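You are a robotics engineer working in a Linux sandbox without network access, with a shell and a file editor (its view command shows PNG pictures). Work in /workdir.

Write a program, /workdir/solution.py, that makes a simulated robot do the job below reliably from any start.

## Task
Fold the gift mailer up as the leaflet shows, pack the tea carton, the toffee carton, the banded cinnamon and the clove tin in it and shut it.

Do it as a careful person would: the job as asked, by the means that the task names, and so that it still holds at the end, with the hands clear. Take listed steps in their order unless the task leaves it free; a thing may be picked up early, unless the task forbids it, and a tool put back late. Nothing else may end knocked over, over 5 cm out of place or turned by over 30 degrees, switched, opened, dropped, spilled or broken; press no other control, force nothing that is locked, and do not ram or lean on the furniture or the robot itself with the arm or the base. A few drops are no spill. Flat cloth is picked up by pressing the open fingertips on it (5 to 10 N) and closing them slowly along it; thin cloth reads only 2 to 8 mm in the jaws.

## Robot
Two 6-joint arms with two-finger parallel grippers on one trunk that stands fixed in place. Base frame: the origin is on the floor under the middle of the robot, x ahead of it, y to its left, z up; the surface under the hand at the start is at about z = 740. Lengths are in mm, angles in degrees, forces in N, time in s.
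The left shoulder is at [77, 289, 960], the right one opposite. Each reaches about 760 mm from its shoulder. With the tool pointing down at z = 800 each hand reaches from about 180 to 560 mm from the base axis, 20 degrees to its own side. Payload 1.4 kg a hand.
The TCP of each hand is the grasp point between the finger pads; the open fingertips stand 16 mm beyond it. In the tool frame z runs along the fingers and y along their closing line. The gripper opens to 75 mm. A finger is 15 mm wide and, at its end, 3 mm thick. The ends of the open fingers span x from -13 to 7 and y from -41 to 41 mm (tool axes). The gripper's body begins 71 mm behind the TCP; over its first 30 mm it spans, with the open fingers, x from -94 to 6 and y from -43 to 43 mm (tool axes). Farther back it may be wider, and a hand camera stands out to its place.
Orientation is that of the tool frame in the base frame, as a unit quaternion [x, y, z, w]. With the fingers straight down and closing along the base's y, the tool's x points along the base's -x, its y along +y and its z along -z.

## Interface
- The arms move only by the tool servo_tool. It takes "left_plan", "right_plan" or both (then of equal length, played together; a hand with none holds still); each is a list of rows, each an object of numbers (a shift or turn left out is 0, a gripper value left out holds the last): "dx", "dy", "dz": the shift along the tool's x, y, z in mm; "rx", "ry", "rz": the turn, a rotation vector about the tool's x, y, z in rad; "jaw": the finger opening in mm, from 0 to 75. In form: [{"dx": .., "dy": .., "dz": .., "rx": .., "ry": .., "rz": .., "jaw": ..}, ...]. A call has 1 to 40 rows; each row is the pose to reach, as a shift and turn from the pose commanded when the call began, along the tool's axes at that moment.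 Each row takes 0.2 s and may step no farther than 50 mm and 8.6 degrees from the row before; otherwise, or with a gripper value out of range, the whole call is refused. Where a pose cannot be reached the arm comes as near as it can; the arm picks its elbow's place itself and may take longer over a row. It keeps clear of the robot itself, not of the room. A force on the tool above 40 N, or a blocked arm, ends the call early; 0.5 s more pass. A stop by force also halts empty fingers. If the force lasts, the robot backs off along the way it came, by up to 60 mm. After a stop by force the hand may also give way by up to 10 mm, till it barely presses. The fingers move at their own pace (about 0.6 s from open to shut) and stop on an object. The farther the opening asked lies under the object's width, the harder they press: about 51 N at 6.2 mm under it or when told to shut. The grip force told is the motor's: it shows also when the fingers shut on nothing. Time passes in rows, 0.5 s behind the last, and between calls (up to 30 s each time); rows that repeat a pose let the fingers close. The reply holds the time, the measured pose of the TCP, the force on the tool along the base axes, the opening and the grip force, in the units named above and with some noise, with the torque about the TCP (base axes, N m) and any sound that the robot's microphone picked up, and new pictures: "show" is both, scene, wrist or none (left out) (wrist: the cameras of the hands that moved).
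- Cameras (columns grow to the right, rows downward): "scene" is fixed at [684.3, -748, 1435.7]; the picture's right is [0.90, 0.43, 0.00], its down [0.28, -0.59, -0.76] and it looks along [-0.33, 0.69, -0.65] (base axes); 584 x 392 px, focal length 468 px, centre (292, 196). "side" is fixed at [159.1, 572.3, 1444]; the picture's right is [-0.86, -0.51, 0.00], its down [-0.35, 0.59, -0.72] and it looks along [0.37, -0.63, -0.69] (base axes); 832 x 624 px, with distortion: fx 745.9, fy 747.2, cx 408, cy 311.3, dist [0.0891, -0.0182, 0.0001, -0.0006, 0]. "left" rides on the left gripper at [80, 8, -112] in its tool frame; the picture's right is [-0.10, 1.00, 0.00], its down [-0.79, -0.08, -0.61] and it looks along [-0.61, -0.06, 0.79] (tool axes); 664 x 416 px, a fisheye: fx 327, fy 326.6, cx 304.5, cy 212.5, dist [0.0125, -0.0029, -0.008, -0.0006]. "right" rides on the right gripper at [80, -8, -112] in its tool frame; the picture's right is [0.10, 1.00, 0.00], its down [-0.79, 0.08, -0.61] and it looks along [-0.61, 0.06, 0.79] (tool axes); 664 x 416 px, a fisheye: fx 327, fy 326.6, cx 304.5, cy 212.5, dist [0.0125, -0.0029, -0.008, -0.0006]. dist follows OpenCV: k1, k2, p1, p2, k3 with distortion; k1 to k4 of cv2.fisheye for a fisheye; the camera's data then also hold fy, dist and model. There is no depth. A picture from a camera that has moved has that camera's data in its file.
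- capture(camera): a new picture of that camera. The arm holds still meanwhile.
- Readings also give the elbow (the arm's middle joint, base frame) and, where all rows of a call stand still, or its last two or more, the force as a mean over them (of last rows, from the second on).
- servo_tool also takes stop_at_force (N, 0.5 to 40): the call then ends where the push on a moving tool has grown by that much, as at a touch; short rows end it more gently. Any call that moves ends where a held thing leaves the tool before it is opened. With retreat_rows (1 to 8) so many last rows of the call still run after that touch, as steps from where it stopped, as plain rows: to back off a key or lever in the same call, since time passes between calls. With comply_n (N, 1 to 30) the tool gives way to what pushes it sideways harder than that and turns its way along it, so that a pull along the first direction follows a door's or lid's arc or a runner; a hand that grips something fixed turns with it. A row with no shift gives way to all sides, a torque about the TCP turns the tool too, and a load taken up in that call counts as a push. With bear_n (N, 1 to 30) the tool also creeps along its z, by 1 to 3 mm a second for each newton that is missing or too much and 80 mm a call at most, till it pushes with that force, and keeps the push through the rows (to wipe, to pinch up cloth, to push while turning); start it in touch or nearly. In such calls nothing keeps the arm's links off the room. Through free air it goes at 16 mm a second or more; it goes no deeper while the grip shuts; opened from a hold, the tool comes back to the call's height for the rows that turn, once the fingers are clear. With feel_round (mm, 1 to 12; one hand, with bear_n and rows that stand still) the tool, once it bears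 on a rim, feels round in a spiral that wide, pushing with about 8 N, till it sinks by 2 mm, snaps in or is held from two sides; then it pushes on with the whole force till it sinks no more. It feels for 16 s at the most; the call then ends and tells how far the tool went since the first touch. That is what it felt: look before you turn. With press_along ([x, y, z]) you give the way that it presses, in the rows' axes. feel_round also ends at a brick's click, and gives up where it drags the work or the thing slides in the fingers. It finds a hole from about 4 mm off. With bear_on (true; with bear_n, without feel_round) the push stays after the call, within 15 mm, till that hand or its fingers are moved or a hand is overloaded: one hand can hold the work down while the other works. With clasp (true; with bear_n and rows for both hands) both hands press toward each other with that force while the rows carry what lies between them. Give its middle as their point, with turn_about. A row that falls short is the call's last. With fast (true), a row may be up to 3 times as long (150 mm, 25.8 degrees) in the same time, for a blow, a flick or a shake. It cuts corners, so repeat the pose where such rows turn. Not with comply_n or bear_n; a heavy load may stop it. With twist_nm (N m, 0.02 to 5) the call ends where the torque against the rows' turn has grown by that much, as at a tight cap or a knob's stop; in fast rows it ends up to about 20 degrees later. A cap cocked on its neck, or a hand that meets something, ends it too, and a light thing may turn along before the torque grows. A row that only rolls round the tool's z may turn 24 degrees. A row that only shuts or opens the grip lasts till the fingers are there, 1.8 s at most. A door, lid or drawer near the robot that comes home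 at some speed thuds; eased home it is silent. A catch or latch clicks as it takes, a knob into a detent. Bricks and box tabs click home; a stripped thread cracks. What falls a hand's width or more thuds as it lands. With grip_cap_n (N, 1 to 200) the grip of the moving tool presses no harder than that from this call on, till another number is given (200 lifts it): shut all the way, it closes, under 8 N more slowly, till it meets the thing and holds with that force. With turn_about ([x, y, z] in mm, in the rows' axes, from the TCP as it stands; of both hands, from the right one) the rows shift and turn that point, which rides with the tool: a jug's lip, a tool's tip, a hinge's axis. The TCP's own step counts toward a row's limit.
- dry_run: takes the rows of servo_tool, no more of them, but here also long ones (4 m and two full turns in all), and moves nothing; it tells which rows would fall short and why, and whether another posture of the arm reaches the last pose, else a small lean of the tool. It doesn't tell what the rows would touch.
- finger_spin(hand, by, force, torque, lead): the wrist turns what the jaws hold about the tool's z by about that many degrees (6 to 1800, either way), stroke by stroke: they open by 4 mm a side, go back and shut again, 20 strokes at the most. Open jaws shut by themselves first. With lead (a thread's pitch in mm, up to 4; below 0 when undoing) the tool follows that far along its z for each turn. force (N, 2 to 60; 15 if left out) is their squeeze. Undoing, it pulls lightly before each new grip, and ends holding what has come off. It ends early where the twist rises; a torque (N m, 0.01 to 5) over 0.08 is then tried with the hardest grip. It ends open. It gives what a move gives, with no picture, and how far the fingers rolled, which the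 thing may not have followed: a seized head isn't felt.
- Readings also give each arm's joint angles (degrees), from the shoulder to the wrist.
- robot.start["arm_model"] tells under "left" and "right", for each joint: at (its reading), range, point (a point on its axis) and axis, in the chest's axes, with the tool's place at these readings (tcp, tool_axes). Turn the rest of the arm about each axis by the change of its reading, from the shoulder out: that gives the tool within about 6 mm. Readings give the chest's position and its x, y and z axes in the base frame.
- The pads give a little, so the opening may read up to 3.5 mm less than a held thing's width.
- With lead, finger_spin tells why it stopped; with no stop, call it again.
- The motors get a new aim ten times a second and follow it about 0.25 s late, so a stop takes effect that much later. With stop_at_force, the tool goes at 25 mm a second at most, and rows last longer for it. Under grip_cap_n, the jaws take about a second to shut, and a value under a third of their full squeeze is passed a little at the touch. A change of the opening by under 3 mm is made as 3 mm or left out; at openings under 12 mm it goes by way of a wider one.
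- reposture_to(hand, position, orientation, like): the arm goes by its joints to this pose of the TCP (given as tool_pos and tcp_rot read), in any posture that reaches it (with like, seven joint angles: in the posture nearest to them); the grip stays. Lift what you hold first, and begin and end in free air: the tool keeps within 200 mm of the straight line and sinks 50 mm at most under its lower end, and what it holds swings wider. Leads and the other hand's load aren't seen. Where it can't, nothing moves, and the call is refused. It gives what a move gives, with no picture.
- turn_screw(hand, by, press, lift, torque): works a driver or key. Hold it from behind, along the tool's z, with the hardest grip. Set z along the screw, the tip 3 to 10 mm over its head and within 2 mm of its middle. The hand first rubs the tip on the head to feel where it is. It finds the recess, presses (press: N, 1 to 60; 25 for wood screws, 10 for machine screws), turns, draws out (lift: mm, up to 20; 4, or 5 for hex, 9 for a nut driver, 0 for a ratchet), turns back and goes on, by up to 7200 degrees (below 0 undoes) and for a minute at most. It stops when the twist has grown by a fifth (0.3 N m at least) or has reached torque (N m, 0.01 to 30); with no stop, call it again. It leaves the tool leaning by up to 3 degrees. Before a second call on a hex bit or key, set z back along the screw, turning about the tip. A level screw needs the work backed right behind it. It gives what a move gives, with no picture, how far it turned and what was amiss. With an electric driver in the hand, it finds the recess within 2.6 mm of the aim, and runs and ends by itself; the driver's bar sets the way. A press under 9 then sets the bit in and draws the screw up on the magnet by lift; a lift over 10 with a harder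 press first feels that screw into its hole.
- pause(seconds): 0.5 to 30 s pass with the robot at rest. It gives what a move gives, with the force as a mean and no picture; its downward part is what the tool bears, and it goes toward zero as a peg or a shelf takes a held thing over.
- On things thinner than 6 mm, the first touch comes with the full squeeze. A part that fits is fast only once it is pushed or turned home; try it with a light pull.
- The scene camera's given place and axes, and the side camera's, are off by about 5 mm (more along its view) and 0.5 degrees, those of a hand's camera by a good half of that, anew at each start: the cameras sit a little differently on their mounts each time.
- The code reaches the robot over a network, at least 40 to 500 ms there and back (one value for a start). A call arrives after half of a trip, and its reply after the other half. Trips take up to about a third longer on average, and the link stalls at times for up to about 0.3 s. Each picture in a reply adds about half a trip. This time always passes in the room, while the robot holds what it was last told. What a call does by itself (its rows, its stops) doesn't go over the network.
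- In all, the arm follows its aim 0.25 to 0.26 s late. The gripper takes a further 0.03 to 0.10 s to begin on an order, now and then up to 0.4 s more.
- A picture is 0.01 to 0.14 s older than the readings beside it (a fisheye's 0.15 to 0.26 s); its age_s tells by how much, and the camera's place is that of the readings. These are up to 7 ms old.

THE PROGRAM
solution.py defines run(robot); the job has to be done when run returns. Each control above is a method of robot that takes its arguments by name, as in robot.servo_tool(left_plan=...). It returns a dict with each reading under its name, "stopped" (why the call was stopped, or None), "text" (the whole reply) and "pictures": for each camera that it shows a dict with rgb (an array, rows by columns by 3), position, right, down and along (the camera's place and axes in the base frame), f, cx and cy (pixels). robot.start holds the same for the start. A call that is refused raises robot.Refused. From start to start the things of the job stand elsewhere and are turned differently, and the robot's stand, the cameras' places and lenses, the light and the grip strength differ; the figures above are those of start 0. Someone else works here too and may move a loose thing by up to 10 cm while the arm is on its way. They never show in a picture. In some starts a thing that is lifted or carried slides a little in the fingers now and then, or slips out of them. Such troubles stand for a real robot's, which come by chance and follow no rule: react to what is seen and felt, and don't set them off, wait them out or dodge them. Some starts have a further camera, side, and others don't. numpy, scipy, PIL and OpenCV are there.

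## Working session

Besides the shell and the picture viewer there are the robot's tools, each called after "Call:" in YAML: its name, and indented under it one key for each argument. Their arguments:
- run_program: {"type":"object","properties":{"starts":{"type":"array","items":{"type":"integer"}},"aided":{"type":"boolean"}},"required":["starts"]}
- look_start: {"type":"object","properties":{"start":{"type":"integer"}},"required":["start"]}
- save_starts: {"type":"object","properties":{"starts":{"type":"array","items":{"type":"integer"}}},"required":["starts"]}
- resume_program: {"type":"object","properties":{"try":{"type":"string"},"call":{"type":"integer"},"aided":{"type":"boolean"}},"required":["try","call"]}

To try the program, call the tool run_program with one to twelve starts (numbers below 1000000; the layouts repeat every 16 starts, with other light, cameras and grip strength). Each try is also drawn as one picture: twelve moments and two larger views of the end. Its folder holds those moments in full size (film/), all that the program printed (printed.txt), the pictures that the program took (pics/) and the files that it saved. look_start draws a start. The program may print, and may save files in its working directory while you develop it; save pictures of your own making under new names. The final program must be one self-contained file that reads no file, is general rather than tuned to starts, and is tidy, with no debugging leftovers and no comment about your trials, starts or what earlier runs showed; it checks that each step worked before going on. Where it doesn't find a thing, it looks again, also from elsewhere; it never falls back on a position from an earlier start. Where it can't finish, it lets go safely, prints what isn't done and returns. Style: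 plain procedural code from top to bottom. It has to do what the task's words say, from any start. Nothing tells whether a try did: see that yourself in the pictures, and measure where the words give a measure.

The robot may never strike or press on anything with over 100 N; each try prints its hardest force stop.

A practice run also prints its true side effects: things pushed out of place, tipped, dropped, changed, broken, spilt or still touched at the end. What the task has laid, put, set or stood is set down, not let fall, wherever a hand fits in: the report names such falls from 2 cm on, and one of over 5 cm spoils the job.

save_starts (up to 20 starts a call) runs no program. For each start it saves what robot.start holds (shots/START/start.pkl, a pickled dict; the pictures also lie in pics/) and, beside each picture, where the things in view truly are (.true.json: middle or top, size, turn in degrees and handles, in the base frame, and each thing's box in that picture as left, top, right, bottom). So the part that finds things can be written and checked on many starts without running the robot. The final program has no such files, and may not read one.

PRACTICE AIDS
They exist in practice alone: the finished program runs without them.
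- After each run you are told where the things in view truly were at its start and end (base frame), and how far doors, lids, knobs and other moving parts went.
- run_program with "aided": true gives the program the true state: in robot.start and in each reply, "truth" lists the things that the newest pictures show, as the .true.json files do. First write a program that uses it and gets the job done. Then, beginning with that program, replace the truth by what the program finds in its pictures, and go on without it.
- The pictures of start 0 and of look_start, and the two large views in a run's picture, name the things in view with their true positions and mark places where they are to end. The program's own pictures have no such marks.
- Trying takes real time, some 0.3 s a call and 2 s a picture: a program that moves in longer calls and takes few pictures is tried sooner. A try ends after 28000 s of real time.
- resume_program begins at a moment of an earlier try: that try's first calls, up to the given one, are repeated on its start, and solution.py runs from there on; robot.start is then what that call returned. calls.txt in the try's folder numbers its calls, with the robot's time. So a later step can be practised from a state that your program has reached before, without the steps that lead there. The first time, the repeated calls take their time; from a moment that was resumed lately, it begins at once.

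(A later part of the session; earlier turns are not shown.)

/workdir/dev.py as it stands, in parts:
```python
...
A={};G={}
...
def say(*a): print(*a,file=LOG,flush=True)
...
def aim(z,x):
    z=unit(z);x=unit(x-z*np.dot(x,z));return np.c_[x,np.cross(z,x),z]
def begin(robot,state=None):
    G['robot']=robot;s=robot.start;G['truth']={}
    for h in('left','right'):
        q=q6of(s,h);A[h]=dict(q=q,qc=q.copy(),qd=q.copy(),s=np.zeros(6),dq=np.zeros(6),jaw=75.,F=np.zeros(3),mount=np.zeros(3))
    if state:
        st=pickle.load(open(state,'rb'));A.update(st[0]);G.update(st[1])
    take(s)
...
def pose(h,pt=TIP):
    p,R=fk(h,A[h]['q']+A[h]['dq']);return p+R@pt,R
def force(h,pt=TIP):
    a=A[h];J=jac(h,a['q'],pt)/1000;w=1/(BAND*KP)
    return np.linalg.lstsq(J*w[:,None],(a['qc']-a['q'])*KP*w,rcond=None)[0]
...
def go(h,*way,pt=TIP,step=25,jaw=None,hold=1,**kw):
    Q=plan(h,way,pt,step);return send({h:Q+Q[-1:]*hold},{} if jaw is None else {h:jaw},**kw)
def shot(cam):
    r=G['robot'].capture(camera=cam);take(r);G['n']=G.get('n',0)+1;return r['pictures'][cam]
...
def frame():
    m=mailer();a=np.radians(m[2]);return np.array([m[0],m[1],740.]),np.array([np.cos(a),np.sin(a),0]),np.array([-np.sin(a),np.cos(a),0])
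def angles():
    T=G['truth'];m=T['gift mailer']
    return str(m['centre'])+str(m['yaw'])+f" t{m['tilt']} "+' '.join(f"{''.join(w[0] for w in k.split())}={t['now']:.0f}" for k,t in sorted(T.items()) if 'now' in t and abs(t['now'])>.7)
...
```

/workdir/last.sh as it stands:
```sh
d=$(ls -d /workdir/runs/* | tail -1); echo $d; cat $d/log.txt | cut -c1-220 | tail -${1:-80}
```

```bash
cd /workdir; ./last.sh 18
```

```text
/workdir/runs/006_start0
[26.6 41.6  7.5] [ 0.5 -0.9 -4.6]
[26.2 43.4  4.6] [  0.2  -0.9 -15.3]
calib right 151 0.13 [ 3.6 -6.7 -1.2] [-1.1  1.3 -1.2  1.7  0.5 -1.2]
SAVED /workdir/s0 13
dn [-132.1  -40.     0.7] [ 2.8  0.6 -8.5] [407.0, -79.0, 741.0]-86.0 t0 
dn [-132.2  -40.5    0.5] [  2.6   0.6 -10. ] [407.0, -79.0, 741.0]-86.0 t0 
in [-129.9  -42.     0.4] [  5.3   0.9 -11.6] [407.0, -79.0, 741.0]-86.0 t0 
in [-117.3  -40.9    1.4] [ 5.4  0.7 -5.4] [408.0, -79.0, 741.0]-86.0 t0 
0 [-117.3  -40.9    1.4] [ 5.5  0.7 -4.1] [408.0, -79.0, 741.0]-86.0 t0 
3 [-116.5  -40.5    4.1] [2.8 0.3 3.9] [408.0, -79.0, 741.0]-86.0 t0 fw=2
6 [-100.5  -32.    14.2] [-0.3 -0.6  4.7] [408.0, -79.0, 741.0]-86.0 t0 fw=1
10 [-93.5 -28.6  22.4] [-0.5 -0.5  2.1] [408.0, -79.0, 741.0]-86.0 t0 fw=1
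15 [-95.1 -32.3  26.6] [-1.2 -0.3  3.2] [408.0, -79.0, 741.0]-86.0 t0 fw=1
20 [-98.5 -35.4  29.5] [-1.2  0.   3. ] [408.0, -79.0, 741.0]-86.0 t0 fw=1
25 [-99.6 -36.5  33. ] [-1.7 -0.   3.9] [408.0, -80.0, 741.0]-86.0 t0 fw=1
30 [-100.3  -37.8   37.1] [-1.6 -0.   3.8] [408.0, -80.0, 741.0]-86.0 t0 fw=1
40 [-98.7 -39.   45.2] [-1.   0.4  1.5] [408.0, -80.0, 741.0]-86.0 t0 fw=1
50 [-95.4 -38.8  52.1] [-1.2  0.2  2.1] [408.0, -80.0, 741.0]-86.0 t0 fw=1
```

```bash
cd /workdir; cat > solution.py <<'E'
import sys; sys.path.insert(0,'/workdir')
from dev import *
def run(robot):
    begin(robot,'/workdir/s0.pkl');o,u,v=frame()
    RL=aim(-Z-.35*v-.1*u,v)
    go('left',(o+30*u+40*v+3*Z,RL,-22*Z-3*u))
    RR=aim(-Z+.6*u+.15*v,-v)
    sg=-np.sign(RR[:,1]@u);pt=np.array([-1.5,sg*37.5,16])
    def rep(tag):
        p=pose('right',pt)[0]-o;f=force('right',pt);say(tag,np.array([p@u,p@v,p[2]]),np.array([f@u,f@v,f[2]]),angles(),G['truth']['front wall']['now'])
    go('right',(o-130*u-40*v+30*Z,RR),pt=pt,jaw=75,hold=3)
    go('right',(o-130*u-40*v+3*Z,RR),step=10,pt=pt);rep('dn')
    go('right',(o-130*u-40*v+1*Z,RR,-1*Z),step=10,pt=pt);rep('dn')
    go('right',(o-120*u-40*v+1*Z,RR,-1*Z+2*u),step=3,pt=pt);rep('in')
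    for f in (4,6,9):go('right',(o-118*u-40*v+1*Z,RR,-1*Z+f*u),step=3,pt=pt);rep('in')
    shot('right')
    for a in (0,1,2,3,4,6,8,10,13,16,20,25,30):
        d=-u*np.cos(np.radians(a))+Z*np.sin(np.radians(a))
        go('right',(o-56.5*u+61.5*d-40*v+Z,RR,-d*9),step=3,pt=pt);rep(a)
        if a in(4,10):shot('right')
    shot('right');shot('left')
E
cat > show.py <<'E'
import sys,glob,cv2,numpy as np
# usage: show.py RUN(or -1) cols name...   names: pics ids or film ids (f03)
d=sorted(glob.glob('/workdir/runs/*'))[int(sys.argv[1])] if sys.argv[1][0]=='-' else glob.glob(f'/workdir/runs/{sys.argv[1]}*')[0]
cols=int(sys.argv[2]);fs=[]
allp=sorted(glob.glob(d+'/pics/*.png'))
for n in sys.argv[3:]:
    if n[0]=='f':fs+=sorted(glob.glob(d+f'/film/{n[1:]}*.png'))
    elif n[0]=='L':fs+=allp[-int(n[1:]):]
    elif n[0]=='D':fs+=sorted(glob.glob(d+f'/{n[1:]}*.jpg'))
    else:fs+=sorted(glob.glob(d+f'/pics/{n}*.png'))
W=min(664,1992//cols);H=W*416//664;ims=[]
for f in fs:
    im=cv2.imread(f);k=min(W/im.shape[1],H/im.shape[0]);im=cv2.resize(im,None,fx=k,fy=k,interpolation=cv2.INTER_AREA);im=(255*(im/255.)**.8).astype(np.uint8)
    c=np.zeros((H,W,3),np.uint8);c[:im.shape[0],:im.shape[1]]=im[:H,:W];cv2.putText(c,f.split('/')[-1][:-4],(3,14),0,.5,(0,255,255),1);ims.append(c)
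while len(ims)%cols:ims.append(ims[0]*0)
cv2.imwrite('/tmp/g.png',np.vstack([np.hstack(ims[i:i+cols]) for i in range(0,len(ims),cols)]))
E
```

```text
(no output)
```

Call:
resume_program:
  try: "006_start0"
  call: 13
  aided: true

```text
start 0: the program ran to its end; ended at 55 s after 26 calls; force stops 0; side effects: gift is still touched; picture: runs/007_start0/film.png
truly, at the start (base frame, mm): gift mailer middle [407.0, -79.0, 741.0], turned -86.0 degrees; tea carton middle [349.0, 224.0, 750.0], turned -67.0 degrees; gift mailer inside top [411.0, -79.0, 743.0], turned -86.0 degrees; toffee carton middle [481.0, 204.0, 749.0], turned -55.0 degrees; banded cinnamon middle [443.0, -408.0, 749.0], turned 21.0 degrees; clove tin middle [331.0, -341.0, 749.0], turned -28.0 degrees; gift mailer left front ear middle [312.0, 40.0, 741.0], turned to -0.0 degrees (shut 90.0, open 0.0); gift mailer left wall top middle [396.0, 90.0, 741.0], turned to 0.0 degrees (shut 90.0, open 0.0); gift mailer left inner wall middle [394.0, 124.0, 741.0], turned to 0.0 degrees (shut 90.0, open 0.0); gift mailer left outer wall middle [398.0, 55.0, 741.0], turned to -0.0 degrees (shut 90.0, open 0.0); gift mailer right front ear middle [329.0, -210.0, 741.0], turned to -0.0 degrees (shut 90.0, open 0.0); gift mailer left back ear middle [485.0, 51.0, 741.0], turned to 0.0 degrees (shut 90.0, open 0.0); gift mailer right outer wall middle [416.0, -214.0, 741.0], turned to -0.0 degrees (shut 90.0, open 0.0); gift mailer right wall top middle [418.0, -249.0, 741.0], turned to 0.0 degrees (shut 90.0, open 0.0); gift mailer right inner wall middle [420.0, -283.0, 741.0], turned to 0.0 degrees (shut 90.0, open 0.0); gift mailer front wall middle [319.0, -85.0, 741.0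], turned to 0.0 degrees (shut 90.0, open 0.0)
truly, at the end (base frame, mm): gift mailer middle [410.0, -80.0, 741.0], turned -84.0 degrees; tea carton middle [349.0, 224.0, 750.0], turned -67.0 degrees; gift mailer inside top [414.0, -80.0, 743.0], turned -84.0 degrees; toffee carton middle [481.0, 204.0, 749.0], turned -55.0 degrees; banded cinnamon middle [443.0, -408.0, 749.0], turned 21.0 degrees; clove tin middle [331.0, -341.0, 749.0], turned -28.0 degrees; gift mailer back wall middle [498.0, -71.0, 741.0], turned to 0.0 degrees (shut 90.0, open 0.0); gift mailer front wall middle [323.0, -89.0, 742.0], turned to 0.7 degrees (shut 90.0, open 0.0); gift mailer left outer wall middle [397.0, 54.0, 741.0], turned to 0.0 degrees (shut 90.0, open 0.0); gift mailer left back ear middle [484.0, 53.0, 742.0], turned to 0.0 degrees (shut 90.0, open 0.0); gift mailer right front ear middle [337.0, -213.0, 742.0], turned to 0.0 degrees (shut 90.0, open 0.0); gift mailer left wall top middle [394.0, 89.0, 742.0], turned to -0.0 degrees (shut 90.0, open 0.0); gift mailer left front ear middle [312.0, 35.0, 742.0], turned to 0.0 degrees (shut 90.0, open 0.0); gift mailer right outer wall middle [424.0, -215.0, 742.0], turned to 0.3 degrees (shut 90.0, open 0.0); gift mailer lid middle [584.0, -63.0, 742.0], turned to -0.0 degrees (shut 90.0, open 0.0); gift mailer left lid wing middle [573.0, 52.0, 742.0], turned to 0.0 degrees (shut 90.0, open 0.0)
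truly, parts that move: gift mailer left front ear turns from 90 (shut) to 0 (open) degrees: -0 at the start, -0 to -0 on the way, 0 at the end; gift mailer left wall top turns from 90 (shut) to 0 (open) degrees: 0 at the start, 0 to 0 on the way, -0 at the end; gift mailer left inner wall turns from 90 (shut) to 0 (open) degrees: 0 at the start, 0 to 0 on the way, -0 at the end; gift mailer left outer wall turns from 90 (shut) to 0 (open) degrees: -0 at the start, -0 to -0 on the way, 0 at the end; gift mailer right front ear turns from 90 (shut) to 0 (open) degrees: -0 at the start, -0 to -0 on the way, 0 at the end; gift mailer left back ear turns from 90 (shut) to 0 (open) degrees: 0 at the start, 0 to 0 on the way, 0 at the end; gift mailer right outer wall turns from 90 (shut) to 0 (open) degrees: -0 at the start, -0 to 0.3 on the way, 0.3 at the end; gift mailer right wall top turns from 90 (shut) to 0 (open) degrees: 0 at the start, 0 to 0 on the way, -0 at the end
```

```bash
cd /workdir; ./last.sh 22; python3 show.py -1 2 L4
```

```text
/workdir/runs/007_start0
dn [-132.3  -41.2    1.8] [ 1.3  0.1 -1.6] [407.0, -79.0, 741.0]-86.0 t0  0.0
dn [-131.9  -40.1    2. ] [ 2.7  0.2 -5.5] [407.0, -79.0, 741.0]-86.0 t0  0.0
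in [-129.4  -42.1    1.9] [ 10.9   0.8 -18.8] [407.0, -79.0, 741.0]-86.0 t0  0.0
in [-117.9  -42.1    2. ] [ 6.1  0.4 -5.5] [407.0, -79.0, 741.0]-86.0 t0  0.0
in [-117.2  -41.8    2.6] [ 8.2  0.4 -5.9] [407.0, -79.0, 741.0]-86.0 t0  0.0
in [-116.2  -42.5    3. ] [10.7  0.5 -5.2] [407.0, -79.0, 741.0]-86.0 t0  0.1
0 [-112.4  -41.8    3.3] [ 9.5  0.5 -3.2] [410.0, -80.0, 741.0]-85.0 t0  0.0
1 [-111.7  -42.2    4.2] [6.5 0.5 2.8] [410.0, -80.0, 741.0]-85.0 t0  0.2
2 [-111.8  -42.4    5.6] [6.7 0.6 2.3] [410.0, -80.0, 741.0]-85.0 t0 fw=2 1.6
3 [-111.8  -42.4    5.6] [6.  0.4 3.2] [410.0, -80.0, 741.0]-84.0 t0 fw=2 1.6
4 [-111.3  -42.6    6.4] [5.2 0.4 4.3] [410.0, -80.0, 741.0]-84.0 t0 fw=2 2.1
6 [-73.3 -22.   33.2] [-0.1 -0.8  2.8] [410.0, -80.0, 741.0]-84.0 t0  0.7
8 [-71.4 -23.1  36.2] [-0.6 -0.6  2.2] [410.0, -80.0, 741.0]-84.0 t0  0.7
10 [-70.  -22.4  39.5] [-0.5 -0.6  1.4] [410.0, -80.0, 741.0]-84.0 t0  0.7
13 [-71.8 -24.8  40.6] [-0.1 -0.3  1. ] [410.0, -80.0, 741.0]-84.0 t0  0.7
16 [-71.3 -25.7  42.9] [-1.3 -0.4  1.8] [410.0, -80.0, 741.0]-84.0 t0  0.7
20 [-72.9 -27.2  44.4] [-0.8 -0.3  0.3] [410.0, -80.0, 741.0]-84.0 t0  0.7
25 [-75.5 -30.3  45.4] [ 0.7  0.3 -1.9] [410.0, -80.0, 741.0]-84.0 t0  0.7
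30 [-75.7 -32.1  47.9] [-1.3 -0.1  0.4] [410.0, -80.0, 741.0]-84.0 t0  0.7
```

```bash
cd /workdir; cat > solution.py <<'E'
import sys; sys.path.insert(0,'/workdir')
from dev import *
def lift(name,hinge,out,L,RR,pt,fn,angs):
    o,u,v=frame()
    def rep(tag):
        p=pose('right',pt)[0]-hinge;f=force('right',pt);say(tag,np.array([p@out,p[2]]),np.array([f@out,f[2]]),np.array(A['right']['qc']-A['right']['q']),angles())
    e=hinge+out*L
    go('right',(e+10*out+30*Z,RR),pt=pt,jaw=75,hold=3)
    go('right',(e+10*out+1*Z,RR),step=10,pt=pt);rep('dn')
    go('right',(e+10*out+1*Z,RR,-1*Z),step=10,pt=pt);rep('dn')
    go('right',(e+1*Z,RR,-1*Z-2*out),step=3,pt=pt);rep('in')
    go('right',(e+1*Z,RR,-1*Z-fn*out),step=3,pt=pt);rep('in')
    for a in angs:
        d=out*np.cos(np.radians(a))+Z*np.sin(np.radians(a))
        go('right',(hinge+L*d+Z,RR,-d*fn),step=3,pt=pt);rep(a)
    shot('right')
    p=pose('right',pt)[0]
    go('right',(p,RR),pt=pt)
    go('right',(p+out*30,RR),pt=pt);rep('rel')
    go('right',(p+out*30+40*Z,RR),pt=pt);rep('rel')
def run(robot):
    begin(robot,'/workdir/s0.pkl');o,u,v=frame()
    RL=aim(-Z-.35*v-.1*u,v)
    go('left',(o+30*u+40*v+3*Z,RL,-22*Z))
    RR=aim(-Z+.18*v+.1*u,-u)
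    sg=-np.sign(RR[:,1]@v);pt=np.array([-1.5,sg*37.5,16])
    lift('strip',o-103.2*v,-v,130.5,RR,pt,6,(0,1,2,3,4,6,8,10,13,16,20))
    lift('ear',o-100*v-85*u,-v,52,RR,pt,6,(0,2,4,6,8,10,13,16,20,25,30))
E
```

```text
(no output)
```

Call:
resume_program:
  try: "006_start0"
  call: 13
  aided: true

```text
start 0: the program ran to its end; ended at 83 s after 41 calls; force stops 0; side effects: gift is still touched; picture: runs/008_start0/film.png
truly, at the start (base frame, mm): gift mailer middle [407.0, -79.0, 741.0], turned -86.0 degrees; tea carton middle [349.0, 224.0, 750.0], turned -67.0 degrees; gift mailer inside top [411.0, -79.0, 743.0], turned -86.0 degrees; toffee carton middle [481.0, 204.0, 749.0], turned -55.0 degrees; banded cinnamon middle [443.0, -408.0, 749.0], turned 21.0 degrees; clove tin middle [331.0, -341.0, 749.0], turned -28.0 degrees; gift mailer left front ear middle [312.0, 40.0, 741.0], turned to -0.0 degrees (shut 90.0, open 0.0); gift mailer left wall top middle [396.0, 90.0, 741.0], turned to 0.0 degrees (shut 90.0, open 0.0); gift mailer left inner wall middle [394.0, 124.0, 741.0], turned to 0.0 degrees (shut 90.0, open 0.0); gift mailer left outer wall middle [398.0, 55.0, 741.0], turned to -0.0 degrees (shut 90.0, open 0.0); gift mailer right front ear middle [329.0, -210.0, 741.0], turned to -0.0 degrees (shut 90.0, open 0.0); gift mailer left back ear middle [485.0, 51.0, 741.0], turned to 0.0 degrees (shut 90.0, open 0.0); gift mailer right outer wall middle [416.0, -214.0, 741.0], turned to -0.0 degrees (shut 90.0, open 0.0); gift mailer right wall top middle [418.0, -249.0, 741.0], turned to 0.0 degrees (shut 90.0, open 0.0); gift mailer right inner wall middle [420.0, -283.0, 741.0], turned to 0.0 degrees (shut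 90.0, open 0.0); gift mailer front wall middle [319.0, -85.0, 741.0], turned to 0.0 degrees (shut 90.0, open 0.0)
truly, at the end (base frame, mm): gift mailer middle [407.0, -79.0, 741.0], turned -86.0 degrees; tea carton middle [349.0, 224.0, 750.0], turned -67.0 degrees; gift mailer inside top [411.0, -79.0, 743.0], turned -86.0 degrees; toffee carton middle [481.0, 204.0, 749.0], turned -55.0 degrees; banded cinnamon middle [443.0, -408.0, 749.0], turned 21.0 degrees; clove tin middle [331.0, -341.0, 749.0], turned -28.0 degrees; gift mailer back wall middle [495.0, -73.0, 741.0], turned to 0.0 degrees (shut 90.0, open 0.0); gift mailer right front ear middle [328.0, -208.0, 746.0], turned to 9.4 degrees (shut 90.0, open 0.0); gift mailer left outer wall middle [398.0, 56.0, 742.0], turned to 0.0 degrees (shut 90.0, open 0.0); gift mailer left back ear middle [486.0, 51.0, 742.0], turned to 0.0 degrees (shut 90.0, open 0.0); gift mailer right outer wall middle [415.0, -214.0, 742.0], turned to 0.2 degrees (shut 90.0, open 0.0); gift mailer front wall middle [319.0, -84.0, 742.0], turned to -0.0 degrees (shut 90.0, open 0.0); gift mailer right wall top middle [417.0, -248.0, 742.0], turned to 1.0 degrees (shut 90.0, open 0.0); gift mailer left wall top middle [396.0, 91.0, 742.0], turned to -0.0 degrees (shut 90.0, open 0.0); gift mailer right inner wall middle [419.0, -282.0, 743.0], turned to 1.1 degrees (shut 90.0, open 0.0); gift mailer left front ear middle [313.0, 41.0, 742.0], turned to 0.0 degrees (shut 90.0, open 0.0)
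truly, parts that move: gift mailer left front ear turns from 90 (shut) to 0 (open) degrees: -0 at the start, -0 to -0 on the way, 0 at the end; gift mailer left wall top turns from 90 (shut) to 0 (open) degrees: 0 at the start, 0 to 0 on the way, -0 at the end; gift mailer left inner wall turns from 90 (shut) to 0 (open) degrees: 0 at the start, 0 to 0 on the way, -0 at the end; gift mailer left outer wall turns from 90 (shut) to 0 (open) degrees: -0 at the start, -0 to -0 on the way, 0 at the end; gift mailer right front ear turns from 90 (shut) to 0 (open) degrees: -0 at the start, -0 to 28.7 on the way, 9.4 at the end; gift mailer left back ear turns from 90 (shut) to 0 (open) degrees: 0 at the start, 0 to 0 on the way, 0 at the end; gift mailer right outer wall turns from 90 (shut) to 0 (open) degrees: -0 at the start, -0 to 0.7 on the way, 0.2 at the end; gift mailer right wall top turns from 90 (shut) to 0 (open) degrees: 0 at the start, 0 to 1.3 on the way, 1 at the end
```

```bash
cd /workdir; ./last.sh 40; python3 show.py -1 2 L2
```

```text
/workdir/runs/008_start0
dn [141.8   1.3] [-0.3 -3.3] [-0.1  1.   0.3 -0.5 -0.5  0.5] [407.0, -79.0, 741.0]-86.0 t0 
dn [141.6  -0.3] [-0.4 -2.9] [-0.1  1.1  0.2 -0.3 -0.5  0.5] [407.0, -79.0, 741.0]-86.0 t0 
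in [137.2  -0.4] [-3.   1.1] [ 1.4 -0.7  0.4  0.1 -2.8  1.7] [407.0, -79.0, 741.0]-86.0 t0 
in [136.   -0.4] [-6.8  0.9] [ 2.4 -0.6  0.5  0.5 -6.9  2.3] [407.0, -79.0, 741.0]-86.0 t0 
0 [135.8   0.2] [-7.   2.2] [ 2.2 -0.7  0.2  0.8 -7.2  2.4] [407.0, -79.0, 741.0]-86.0 t0 
1 [135.5   1.5] [-7.1  4.7] [ 2.2 -0.8 -0.3  1.8 -7.2  2.2] [407.0, -79.0, 741.0]-86.0 t0 
2 [135.6   4.6] [-7.1  4. ] [ 2.2 -0.9 -0.2  1.2 -7.2  2.2] [407.0, -79.0, 741.0]-86.0 t0 riw=1 rwt=1
3 [111.2   7.1] [-2.9  3.8] [ 0.5 -0.9 -0.2  1.1 -3.2  1.3] [407.0, -79.0, 741.0]-86.0 t0 riw=1 rwt=1
4 [101.3   8.9] [-0.8  3.8] [ 0.1 -1.  -0.3  0.8 -1.1  0.7] [407.0, -79.0, 741.0]-86.0 t0 riw=1 rwt=1
6 [101.   12.2] [-0.7  4.2] [ 0.2 -1.1 -0.4  0.7 -1.1  0.5] [407.0, -79.0, 741.0]-86.0 t0 riw=1 rwt=1
8 [100.9  16.6] [-0.6  4.4] [ 0.3 -0.9 -0.6  0.8 -1.   0.5] [407.0, -79.0, 741.0]-86.0 t0 riw=1 rwt=1
10 [100.2  20.2] [-0.6  4.8] [ 0.3 -1.  -0.7  0.8 -0.9  0.5] [407.0, -79.0, 741.0]-86.0 t0 riw=1 rwt=1
13 [99.5 26.5] [-0.5  4.2] [ 0.3 -1.  -0.5  0.5 -0.8  0.7] [407.0, -79.0, 741.0]-86.0 t0 riw=1 rwt=1
16 [98.7 32. ] [-0.4  4.2] [ 0.5 -1.1 -0.6  0.5 -0.6  0.7] [407.0, -79.0, 741.0]-86.0 t0 riw=1 rwt=1
20 [94.3 40.5] [-0.1  4.1] [ 0.3 -1.  -0.7  0.6 -0.4  0.1] [407.0, -79.0, 741.0]-86.0 t0 riw=1 rwt=1
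rel [123.9  40.1] [-0.2  1. ] [-0.3  1.  -0.8  0.6 -0.4 -0.6] [407.0, -79.0, 741.0]-86.0 t0 riw=1 rwt=1
rel [125.   79.1] [-0.2  3.7] [-0.1 -1.1 -0.5  0.6 -0.3 -0.5] [407.0, -79.0, 741.0]-86.0 t0 riw=1 rwt=1
dn [61.3  0.4] [ 0.2 -4.5] [ 0.2  0.7  0.5 -0.7  0.4  0.1] [407.0, -79.0, 741.0]-86.0 t0 riw=1 rwt=1
dn [61.5 -1.3] [ 0.2 -3.3] [ 0.2  0.7  0.3 -0.3  0.4  0.1] [407.0, -79.0, 741.0]-86.0 t0 riw=1 rwt=1
in [55.2 -1.2] [-2.4  1.2] [ 0.9  0.7 -0.9 -1.1 -2.2  1.1] [407.0, -79.0, 741.0]-86.0 t0 riw=1 rwt=1
in [53.9 -1. ] [-6.3 -0.6] [ 1.5  0.4 -0.7 -2.4 -6.4  1.7] [407.0, -79.0, 741.0]-86.0 t0 riw=1 rwt=1
0 [53.9 -1. ] [-6.3  0.4] [ 1.5  0.2 -0.9 -2.4 -6.4  1.7] [407.0, -79.0, 741.0]-86.0 t0 riw=1 rwt=1
2 [53.9  1.6] [-6.2  4.6] [ 1.5 -1.4 -0.7 -1.6 -6.4  1.7] [407.0, -79.0, 741.0]-86.0 t0 rfe=2 riw=1 rwt=1
4 [53.4  4.4] [-6.2  4. ] [ 1.4 -1.  -0.8 -1.7 -6.4  1.8] [407.0, -79.0, 741.0]-86.0 t0 rfe=5 riw=1 rwt=1
6 [53.4  5.9] [-6.2  4.3] [ 1.4 -1.  -0.8 -1.6 -6.3  1.8] [407.0, -79.0, 741.0]-86.0 t0 rfe=7 riw=1 rwt=1
8 [53.4  6.8] [-6.1  5.1] [ 1.5 -1.1 -0.9 -1.3 -6.3  1.8] [407.0, -79.0, 741.0]-86.0 t0 rfe=8 riw=1 rwt=1
10 [53.1  8.7] [-6.   5.2] [ 1.5 -1.  -1.  -1.3 -6.2  1.8] [407.0, -79.0, 741.0]-86.0 t0 rfe=10 riw=1 rwt=1
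13 [52.  11.1] [-5.9  5.5] [ 1.4 -0.9 -1.1 -1.1 -6.1  1.7] [407.0, -79.0, 741.0]-86.0 t0 rfe=13 riw=1 rwt=1
16 [51.7 13.9] [-5.8  4.6] [ 1.5 -0.9 -0.9 -1.3 -5.9  1.8] [407.0, -79.0, 741.0]-86.0 t0 rfe=16 riw=1 rwt=1
20 [51.1 15.9] [-5.6  5.4] [ 1.6 -1.1 -0.9 -1.  -5.7  2. ] [407.0, -79.0, 741.0]-86.0 t0 rfe=18 riw=1 rwt=1
25 [49.6 20.1] [-5.4  5.5] [ 1.6 -0.8 -1.  -1.  -5.4  2.1] [407.0, -79.0, 741.0]-86.0 t0 rfe=23 riw=1 rwt=1
30 [46.8 24.9] [-5.2  3.6] [ 1.3 -0.8 -0.7 -1.3 -5.3  2. ] [407.0, -79.0, 741.0]-86.0 t0 rfe=29 riw=1 rwt=1
rel [77.6 25.4] [-0.3 -0.7] [-0.2 -0.8  0.5  0.4 -0.5 -0.6] [407.0, -79.0, 741.0]-86.0 t0 rfe=9 riw=1 rwt=1
rel [77.6 65.1] [-0.3  4.4] [-0.2 -0.7 -0.6  0.5 -0.4 -0.2] [407.0, -79.0, 741.0]-86.0 t0 rfe=9 riw=1 rwt=1
```

View /tmp/g.png

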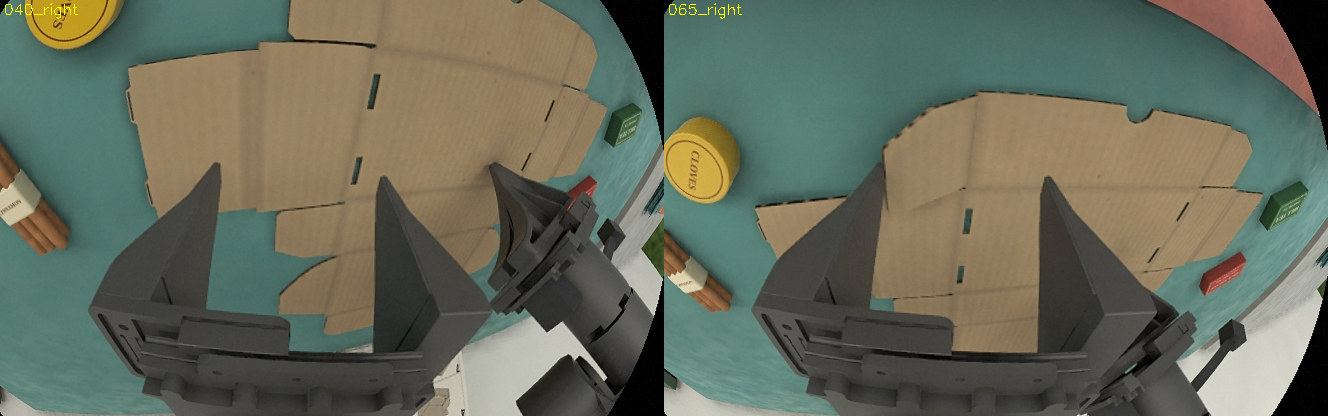

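```bash
cd /workdir; cat > solution.py <<'E'
import sys; sys.path.insert(0,'/workdir')
from dev import *
def lift(name,hinge,out,L,RR,pt,fn,angs):
    o,u,v=frame()
    def rep(tag):
        p=pose('right',pt)[0]-hinge;f=force('right',pt);say(tag,np.array([p@out,p[2]]),np.array([f@out,f[2]]),angles(),[G['truth'][n]['now'] for n in name])
    e=hinge+out*L
    go('right',(e+10*out+30*Z,RR),pt=pt,jaw=75,hold=3)
    go('right',(e+10*out+1*Z,RR),step=10,pt=pt)
    go('right',(e+10*out+1*Z,RR,-1*Z),step=10,pt=pt);rep('dn')
    go('right',(e+1*Z,RR,-3*Z-3*out),step=3,pt=pt);rep('in')
    go('right',(e+1*Z,RR,-3*Z-fn*out),step=3,pt=pt);rep('in')
    for a in angs:
        d=out*np.cos(np.radians(a))+Z*np.sin(np.radians(a))
        go('right',(hinge+L*d+Z,RR,-d*fn),step=3,pt=pt);rep(a)
        if (pose('right',pt)[0]-hinge)@d<L-15:break
    shot('right')
    p=pose('right',pt)[0]
    go('right',(p,RR),pt=pt)
    go('right',(p+out*30,RR),pt=pt);rep('rel')
    go('right',(p+out*30+40*Z,RR),pt=pt);rep('rel')
def run(robot):
    begin(robot,'/workdir/s0.pkl');o,u,v=frame()
    RL=aim(-Z-.35*v-.1*u,v)
    go('left',(o+30*u+40*v+3*Z,RL,-25*Z-3*u))
    RR=aim(-Z+.18*u+.1*v,-v)
    sg=-np.sign(RR[:,1]@u);pt=np.array([-1.5,sg*37.5,16])
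    lift(['front wall'],o-56.5*u-40*v,-u,62.7,RR,pt,10,(1,2,3,4,6,8,10,13,16,20,30))
    go('left',(o+30*u+40*v+3*Z,RL,-25*Z));o,u,v=frame()
    RR=aim(-Z+.18*v+.1*u,-u)
    sg=-np.sign(RR[:,1]@v);pt=np.array([-1.5,sg*37.5,16])
    lift(['right outer wall','right wall top','right inner wall'],o-103.2*v-51*u,-v,130.5,RR,pt,4,(.5,1,1.5,2,3,4,6,8,10,13,16,20))
E
```

```text
(no output)
```

Call:
resume_program:
  try: "006_start0"
  call: 13
  aided: true

```text
start 0: the program crashed; ended at 34 s after 7 calls; force stops 0; side effects: gift is still touched; gift front is still touched; picture: runs/009_start0/film.png
truly, at the start (base frame, mm): gift mailer middle [407.0, -79.0, 741.0], turned -86.0 degrees; tea carton middle [349.0, 224.0, 750.0], turned -67.0 degrees; gift mailer inside top [411.0, -79.0, 743.0], turned -86.0 degrees; toffee carton middle [481.0, 204.0, 749.0], turned -55.0 degrees; banded cinnamon middle [443.0, -408.0, 749.0], turned 21.0 degrees; clove tin middle [331.0, -341.0, 749.0], turned -28.0 degrees; gift mailer left front ear middle [312.0, 40.0, 741.0], turned to -0.0 degrees (shut 90.0, open 0.0); gift mailer left wall top middle [396.0, 90.0, 741.0], turned to 0.0 degrees (shut 90.0, open 0.0); gift mailer left inner wall middle [394.0, 124.0, 741.0], turned to 0.0 degrees (shut 90.0, open 0.0); gift mailer left outer wall middle [398.0, 55.0, 741.0], turned to -0.0 degrees (shut 90.0, open 0.0); gift mailer right front ear middle [329.0, -210.0, 741.0], turned to -0.0 degrees (shut 90.0, open 0.0); gift mailer left back ear middle [485.0, 51.0, 741.0], turned to 0.0 degrees (shut 90.0, open 0.0); gift mailer right outer wall middle [416.0, -214.0, 741.0], turned to -0.0 degrees (shut 90.0, open 0.0); gift mailer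 right wall top middle [418.0, -249.0, 741.0], turned to 0.0 degrees (shut 90.0, open 0.0); gift mailer right inner wall middle [420.0, -283.0, 741.0], turned to 0.0 degrees (shut 90.0, open 0.0); gift mailer front wall middle [319.0, -85.0, 741.0], turned to 0.0 degrees (shut 90.0, open 0.0)
truly, at the end (base frame, mm): gift mailer middle [407.0, -79.0, 741.0], turned -86.0 degrees; tea carton middle [349.0, 224.0, 750.0], turned -67.0 degrees; gift mailer inside top [411.0, -79.0, 743.0], turned -86.0 degrees; toffee carton middle [481.0, 204.0, 749.0], turned -55.0 degrees; banded cinnamon middle [443.0, -408.0, 749.0], turned 21.0 degrees; clove tin middle [331.0, -341.0, 749.0], turned -28.0 degrees; gift mailer front wall middle [319.0, -85.0, 741.0], turned to -0.0 degrees (shut 90.0, open 0.0); gift mailer back wall middle [495.0, -74.0, 741.0], turned to 0.0 degrees (shut 90.0, open 0.0); gift mailer right front ear middle [329.0, -210.0, 742.0], turned to -0.0 degrees (shut 90.0, open 0.0); gift mailer left outer wall middle [398.0, 55.0, 741.0], turned to 0.0 degrees (shut 90.0, open 0.0); gift mailer left back ear middle [485.0, 51.0, 741.0], turned to 0.0 degrees (shut 90.0, open 0.0); gift mailer right outer wall middle [416.0, -214.0, 742.0], turned to 0.0 degrees (shut 90.0, open 0.0); gift mailer left wall top middle [396.0, 90.0, 742.0], turned to -0.0 degrees (shut 90.0, open 0.0); gift mailer left front ear middle [312.0, 40.0, 741.0], turned to 0.0 degrees (shut 90.0, open 0.0); gift mailer lid middle [581.0, -68.0, 742.0], turned to -0.0 degrees (shut 90.0, open 0.0); gift mailer right wall top middle [418.0, -249.0, 742.0], turned to -0.0 degrees (shut 90.0, open 0.0)
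truly, parts that move: gift mailer left front ear turns from 90 (shut) to 0 (open) degrees: -0 at the start, -0 to -0 on the way, 0 at the end; gift mailer left wall top turns from 90 (shut) to 0 (open) degrees: 0 at the start, 0 to 0 on the way, -0 at the end; gift mailer left inner wall turns from 90 (shut) to 0 (open) degrees: 0 at the start, 0 to 0 on the way, -0 at the end; gift mailer left outer wall turns from 90 (shut) to 0 (open) degrees: -0 at the start, -0 to -0 on the way, 0 at the end; gift mailer right front ear turns from 90 (shut) to 0 (open) degrees: -0 at the start, -0 to -0 on the way, -0 at the end; gift mailer left back ear turns from 90 (shut) to 0 (open) degrees: 0 at the start, 0 to 0 on the way, 0 at the end; gift mailer right outer wall turns from 90 (shut) to 0 (open) degrees: -0 at the start, -0 to -0 on the way, 0 at the end; gift mailer right wall top turns from 90 (shut) to 0 (open) degrees: 0 at the start, 0 to 0 on the way, -0 at the end
Traceback (most recent call last):
  File "solution.py", line 28, in run
    lift(['front wall'],o-56.5*u-40*v,-u,62.7,RR,pt,10,(1,2,3,4,6,8,10,13,16,20,30))
    ~~~~^^^^^^^^^^^^^^^^^^^^^^^^^^^^^^^^^^^^^^^^^^^^^^^^^^^^^^^^^^^^^^^^^^^^^^^^^^^^
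  File "solution.py", line 15, in lift
    go('right',(hinge+L*d+Z,RR,-d*fn),step=3,pt=pt);rep(a)
    ~~^^^^^^^^^^^^^^^^^^^^^^^^^^^^^^^^^^^^^^^^^^^^^
  File "/workdir/dev.py", line 68, in go
    Q=plan(h,way,pt,step);return send({h:Q+Q[-1:]*hold},{} if jaw is None else {h:jaw},**kw)
                                 ~~~~^^^^^^^^^^^^^^^^^^^^^^^^^^^^^^^^^^^^^^^^^^^^^^^^^^^^^^^
  File "/workdir/dev.py", line 49, in send
    r=G['robot'].servo_tool(**plans,**kw);take(r);G['n']=G.get('n',0)+1
Refused: row 1 steps farther than a row can; nothing moved
```

```bash
cd /workdir; ./last.sh 40; python3 show.py -1 2 L2
```

```text
/workdir/runs/009_start0
dn [74.8 -0.3] [-0.8 -5. ] [407.0, -79.0, 741.0]-86.0 t0  [0.0]
in [61.2 -0.2] [-2.3 -2.3] [407.0, -79.0, 741.0]-86.0 t0  [-0.0]
STOP None d out of reach, approached as far as the arm can: row 2 (row 2: the arm would meet the other arm; short by 15.0 mm and 3.0 degrees)
right joints allow a turn about the tool's z of: [0.0, -60.0]
chest position: [-0.5, -0.1, 960.0]
chest axes: [[1.0, 0.0, 0.0004], [0.0, 1.0, 0.0], [-0.0004, 0.0, 1.0]]
in [60.3 -0.3] [0. 0.] [407.0, -79.0, 741.0]-86.0 t0  [-0.0]Traceback (most recent call last):
  File "/workdir/show.py", line 16, in <module>
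    cv2.imwrite('/tmp/g.png',np.vstack([np.hstack(ims[i:i+cols]) for i in range(0,len(ims),cols)]))
                             ~~~~~~~~~^^^^^^^^^^^^^^^^^^^^^^^^^^^^^^^^^^^^^^^^^^^^^^^^^^^^^^^^^^^^
    return _nx.concatenate(arrs, 0, dtype=dtype, casting=casting)
           ~~~~~~~~~~~~~~~^^^^^^^^^^^^^^^^^^^^^^^^^^^^^^^^^^^^^^^
ValueError: need at least one array to concatenate
```

```bash
cd /workdir
cat > solution.py <<'E'
import sys; sys.path.insert(0,'/workdir')
from dev import *
def D(out,a):return out*np.cos(np.radians(a))+Z*np.sin(np.radians(a))
def lift(name,hinge,out,L,RR,pt,fn,angs):
    def rep(tag):
        p=pose('right',pt)[0]-hinge;f=force('right',pt);say(tag,np.array([p@out,p[2]]),np.array([f@out,f[2]]),angles(),[G['truth'][n]['now'] for n in name])
    e=hinge+out*L
    go('right',(e+10*out+30*Z,RR),pt=pt,jaw=75,hold=3)
    go('right',(e+10*out+1*Z,RR),(e+10*out+1*Z,RR,-1*Z),step=10,pt=pt);rep('dn')
    go('right',(e+1*Z,RR,-3*Z-3*out),(e+1*Z,RR,-3*Z-fn*out),step=3,pt=pt);rep('in')
    for a in angs:
        d=D(out,a)
        go('right',(hinge+L*d+Z,RR,-d*fn),step=3,pt=pt);rep(a)
        if (pose('right',pt)[0]-hinge)@d<L-15:break
    p=pose('right',pt)[0]
    go('right',(p,RR),(p+out*25,RR),pt=pt);rep('rel')
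    return rep
def run(robot):
    begin(robot,'/workdir/s0.pkl');o,u,v=frame()
    RL=aim(-Z-.6*v-.1*u,v)
    go('left',(o+30*u+40*v+30*Z,RL),(o+0*u+80*v+30*Z,RL),(o+0*u+80*v+3*Z,RL),(o+0*u+80*v+3*Z,RL,-15*Z))
    RR=aim(-Z+.18*v+.1*u,-u)
    sg=-np.sign(RR[:,1]@v);pt=np.array([-1.5,sg*37.5,16])
    hinge=o-100*v-85*u;out=-v
    rep=lift(['right front ear'],hinge,out,52,RR,pt,4,(5,10,20,30,40,50,60))
    for i in range(2):go('right',(pose('right',pt)[0],RR),pt=pt,hold=20);rep('wait')
    for top in(70,90,110,130,150):
        go('right',(hinge+65*out+15*Z,RR),pt=pt)
        for a in range(top-40,top+1,10):
            d=D(out,a);go('right',(hinge+38*d+3*out+(3*Z if a>90 else 0),RR),pt=pt,step=8);rep(a)
        go('right',(hinge+40*out+30*Z,RR),pt=pt,step=10);rep('REL')
        go('right',(hinge+40*out+30*Z,RR),pt=pt,hold=30);rep('wait')
    shot('right');shot('left');shot('scene');shot('side')
E
```

```text
(no output)
```

Call:
resume_program:
  try: "006_start0"
  call: 13
  aided: true

```text
start 0: the program ran to its end; ended at 150 s after 58 calls; force stops 0; side effects: gift is still touched; picture: runs/010_start0/film.png
truly, at the start (base frame, mm): gift mailer middle [407.0, -79.0, 741.0], turned -86.0 degrees; tea carton middle [349.0, 224.0, 750.0], turned -67.0 degrees; gift mailer inside top [411.0, -79.0, 743.0], turned -86.0 degrees; toffee carton middle [481.0, 204.0, 749.0], turned -55.0 degrees; banded cinnamon middle [443.0, -408.0, 749.0], turned 21.0 degrees; clove tin middle [331.0, -341.0, 749.0], turned -28.0 degrees; gift mailer left front ear middle [312.0, 40.0, 741.0], turned to -0.0 degrees (shut 90.0, open 0.0); gift mailer left wall top middle [396.0, 90.0, 741.0], turned to 0.0 degrees (shut 90.0, open 0.0);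 gift mailer left inner wall middle [394.0, 124.0, 741.0], turned to 0.0 degrees (shut 90.0, open 0.0); gift mailer left outer wall middle [398.0, 55.0, 741.0], turned to -0.0 degrees (shut 90.0, open 0.0); gift mailer right front ear middle [329.0, -210.0, 741.0], turned to -0.0 degrees (shut 90.0, open 0.0); gift mailer left back ear middle [485.0, 51.0, 741.0], turned to 0.0 degrees (shut 90.0, open 0.0); gift mailer right outer wall middle [416.0, -214.0, 741.0], turned to -0.0 degrees (shut 90.0, open 0.0); gift mailer right wall top middle [418.0, -249.0, 741.0], turned to 0.0 degrees (shut 90.0, open 0.0); gift mailer right inner wall middle [420.0, -283.0, 741.0], turned to 0.0 degrees (shut 90.0, open 0.0); gift mailer front wall middle [319.0, -85.0, 741.0], turned to 0.0 degrees (shut 90.0, open 0.0)
truly, at the end (base frame, mm): gift mailer middle [406.0, -79.0, 741.0], turned -86.0 degrees; tea carton middle [349.0, 224.0, 750.0], turned -67.0 degrees; gift mailer inside top [410.0, -78.0, 743.0], turned -86.0 degrees; toffee carton middle [481.0, 204.0, 749.0], turned -55.0 degrees; banded cinnamon middle [443.0, -408.0, 749.0], turned 21.0 degrees; clove tin middle [331.0, -341.0, 749.0], turned -28.0 degrees; gift mailer right front ear middle [326.0, -189.0, 766.0], turned to 77.0 degrees (shut 90.0, open 0.0); gift mailer left outer wall middle [398.0, 56.0, 742.0], turned to 0.0 degrees (shut 90.0, open 0.0); gift mailer left wall top middle [395.0, 91.0, 742.0], turned to -0.0 degrees (shut 90.0, open 0.0); gift mailer left back ear middle [485.0, 52.0, 742.0], turned to 0.0 degrees (shut 90.0, open 0.0); gift mailer left front ear middle [312.0, 41.0, 742.0], turned to 0.0 degrees (shut 90.0, open 0.0); gift mailer right outer wall middle [415.0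, -213.0, 741.0], turned to -0.0 degrees (shut 90.0, open 0.0); gift mailer front wall middle [318.0, -84.0, 742.0], turned to 0.0 degrees (shut 90.0, open 0.0); gift mailer back wall middle [494.0, -73.0, 741.0], turned to 0.0 degrees (shut 90.0, open 0.0); gift mailer left inner wall middle [393.0, 125.0, 742.0], turned to -0.0 degrees (shut 90.0, open 0.0); gift mailer right wall top middle [417.0, -248.0, 741.0], turned to -0.0 degrees (shut 90.0, open 0.0)
truly, parts that move: gift mailer left front ear turns from 90 (shut) to 0 (open) degrees: -0 at the start, -0 to -0 on the way, 0 at the end; gift mailer left wall top turns from 90 (shut) to 0 (open) degrees: 0 at the start, 0 to 0 on the way, -0 at the end; gift mailer left inner wall turns from 90 (shut) to 0 (open) degrees: 0 at the start, 0 to 0 on the way, -0 at the end; gift mailer left outer wall turns from 90 (shut) to 0 (open) degrees: -0 at the start, -0 to -0 on the way, 0 at the end; gift mailer right front ear turns from 90 (shut) to 0 (open) degrees: -0 at the start, -0 to 145.3 on the way, 77 at the end; gift mailer left back ear turns from 90 (shut) to 0 (open) degrees: 0 at the start, 0 to 0 on the way, 0 at the end; gift mailer right outer wall turns from 90 (shut) to 0 (open) degrees: -0 at the start, -0 to -0 on the way, -0 at the end; gift mailer right wall top turns from 90 (shut) to 0 (open) degrees: 0 at the start, 0 to 0 on the way, -0 at the end
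```

```bash
cd /workdir; ./last.sh 60 | sed 's/\[40.*t0//'; python3 show.py -1 2 L4
```

```text
/workdir/runs/010_start0
dn [63.6 -0.7] [-0.5 -3.2]   [0.0]
in [54.4 -1.4] [-4.2 -0.9]   [-0.0]
5 [54.   4.4] [-4.2  5. ]  rfe=5 [5.4]
10 [53.7  8.2] [-4.1  6. ]  rfe=10 [9.7]
20 [51.1 17.1] [-3.9  4.5]  rfe=20 [19.6]
30 [47.8 24.2] [-3.5  5.7]  rfe=28 [28.2]
40 [42.8 32.7] [-3.2  3.3]  rfe=39 [39.0]
50 [36.9 38.9] [-2.9  2.9]  rfe=48 [48.3]
60 [30.6 44.2] [-2.3  2.6]  rfe=57 [57.1]
rel [56.7 44.6] [-0.3 -0.3]  rfe=26 [26.3]
wait [58.  44.6] [-0.3  0.2]  rfe=26 [26.3]
wait [58.6 44.6] [-0.4 -1.4]  rfe=26 [26.3]
30 [43.6 17.9] [-1.2  3.2]  rfe=36 [36.0]
40 [38.6 24.4] [-1.2  4.2]  rfe=45 [45.0]
50 [33.7 29.2] [-1.1  3.8]  rfe=53 [52.6]
60 [27.9 32.7] [-1.   3.6]  rfe=60 [59.9]
70 [21.8 35.3] [-1.  4.]  rfe=67 [67.3]
REL [42.4 29.5] [-0.7 -1.3]  rfe=44 [43.9]
wait [42.5 29.2] [-0.7 -0.9]  rfe=43 [43.4]
50 [32.2 28.5] [-0.7  5.2]  rfe=54 [54.2]
60 [26.3 32.8] [-0.6  4.9]  rfe=62 [61.7]
70 [20.5 34.7] [-0.6  5.7]  rfe=69 [68.8]
80 [14.5 36.6] [-0.6  5.1]  rfe=75 [75.4]
90 [ 8.6 37.9] [-0.8  1. ]  rfe=82 [82.3]
REL [41.9 29.5] [-0.5 -1.4]  rfe=45 [44.8]
wait [42.4 29.7] [-0.5 -1.3]  rfe=44 [44.4]
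70 [18.  35.5] [-0.2  3.9]  rfe=71 [71.3]
80 [13.1 36.5] [-0.2  4.8]  rfe=77 [77.1]
90 [ 8.  36.9] [-0.4  1.7]  rfe=83 [83.0]
100 [ 1.7 38.3] [-0.5  2.5]  rfe=92 [92.2]
110 [-5.4 37.1] [-0.9 -0.4]  rfe=104 [103.6]
REL  rfe=52 [52.0]
wait [41.2 29.7] [-0.4 -0.6]  rfe=52 [52.0]
90 [ 5.7 37. ] [-0.   5.8]  rfe=87 [86.6]
100 [ 0.6 39.2] [-0.3  6.2]  rfe=94 [94.2]
110 [-5.7 39.1] [-0.6  0.2]  rfe=102 [102.4]
120 [-11.9  36. ] [-0.6 -0.1]  rfe=113 [112.9]
130 [-18.   32.4] [-0.6 -0.7]  rfe=123 [123.1]
REL [41.1 29.8] [-0.4  0.1]  rfe=64 [63.8]
wait [41.6 30. ] [-0.4  0.2]  rfe=64 [63.8]
110 [-6.  36.8] [-0.2  6.4]  rfe=104 [103.8]
120 [-11.7  35.2] [-0.6  0.4]  rfe=113 [112.9]
130 [-17.2  31.5] [-0.7 -0.5]  rfe=123 [123.0]
140 [-23.3  27.3] [-0.6 -1.2]  rfe=134 [133.9]
150 [-27.3  21.5] [-0.5 -1.3]  rfe=145 [145.3]
REL [41.5 29.2] [-0.2  0.8]  rfe=77 [77.0]
wait [41.6 29.4] [-0.2  1.1]  rfe=77 [77.0]
```

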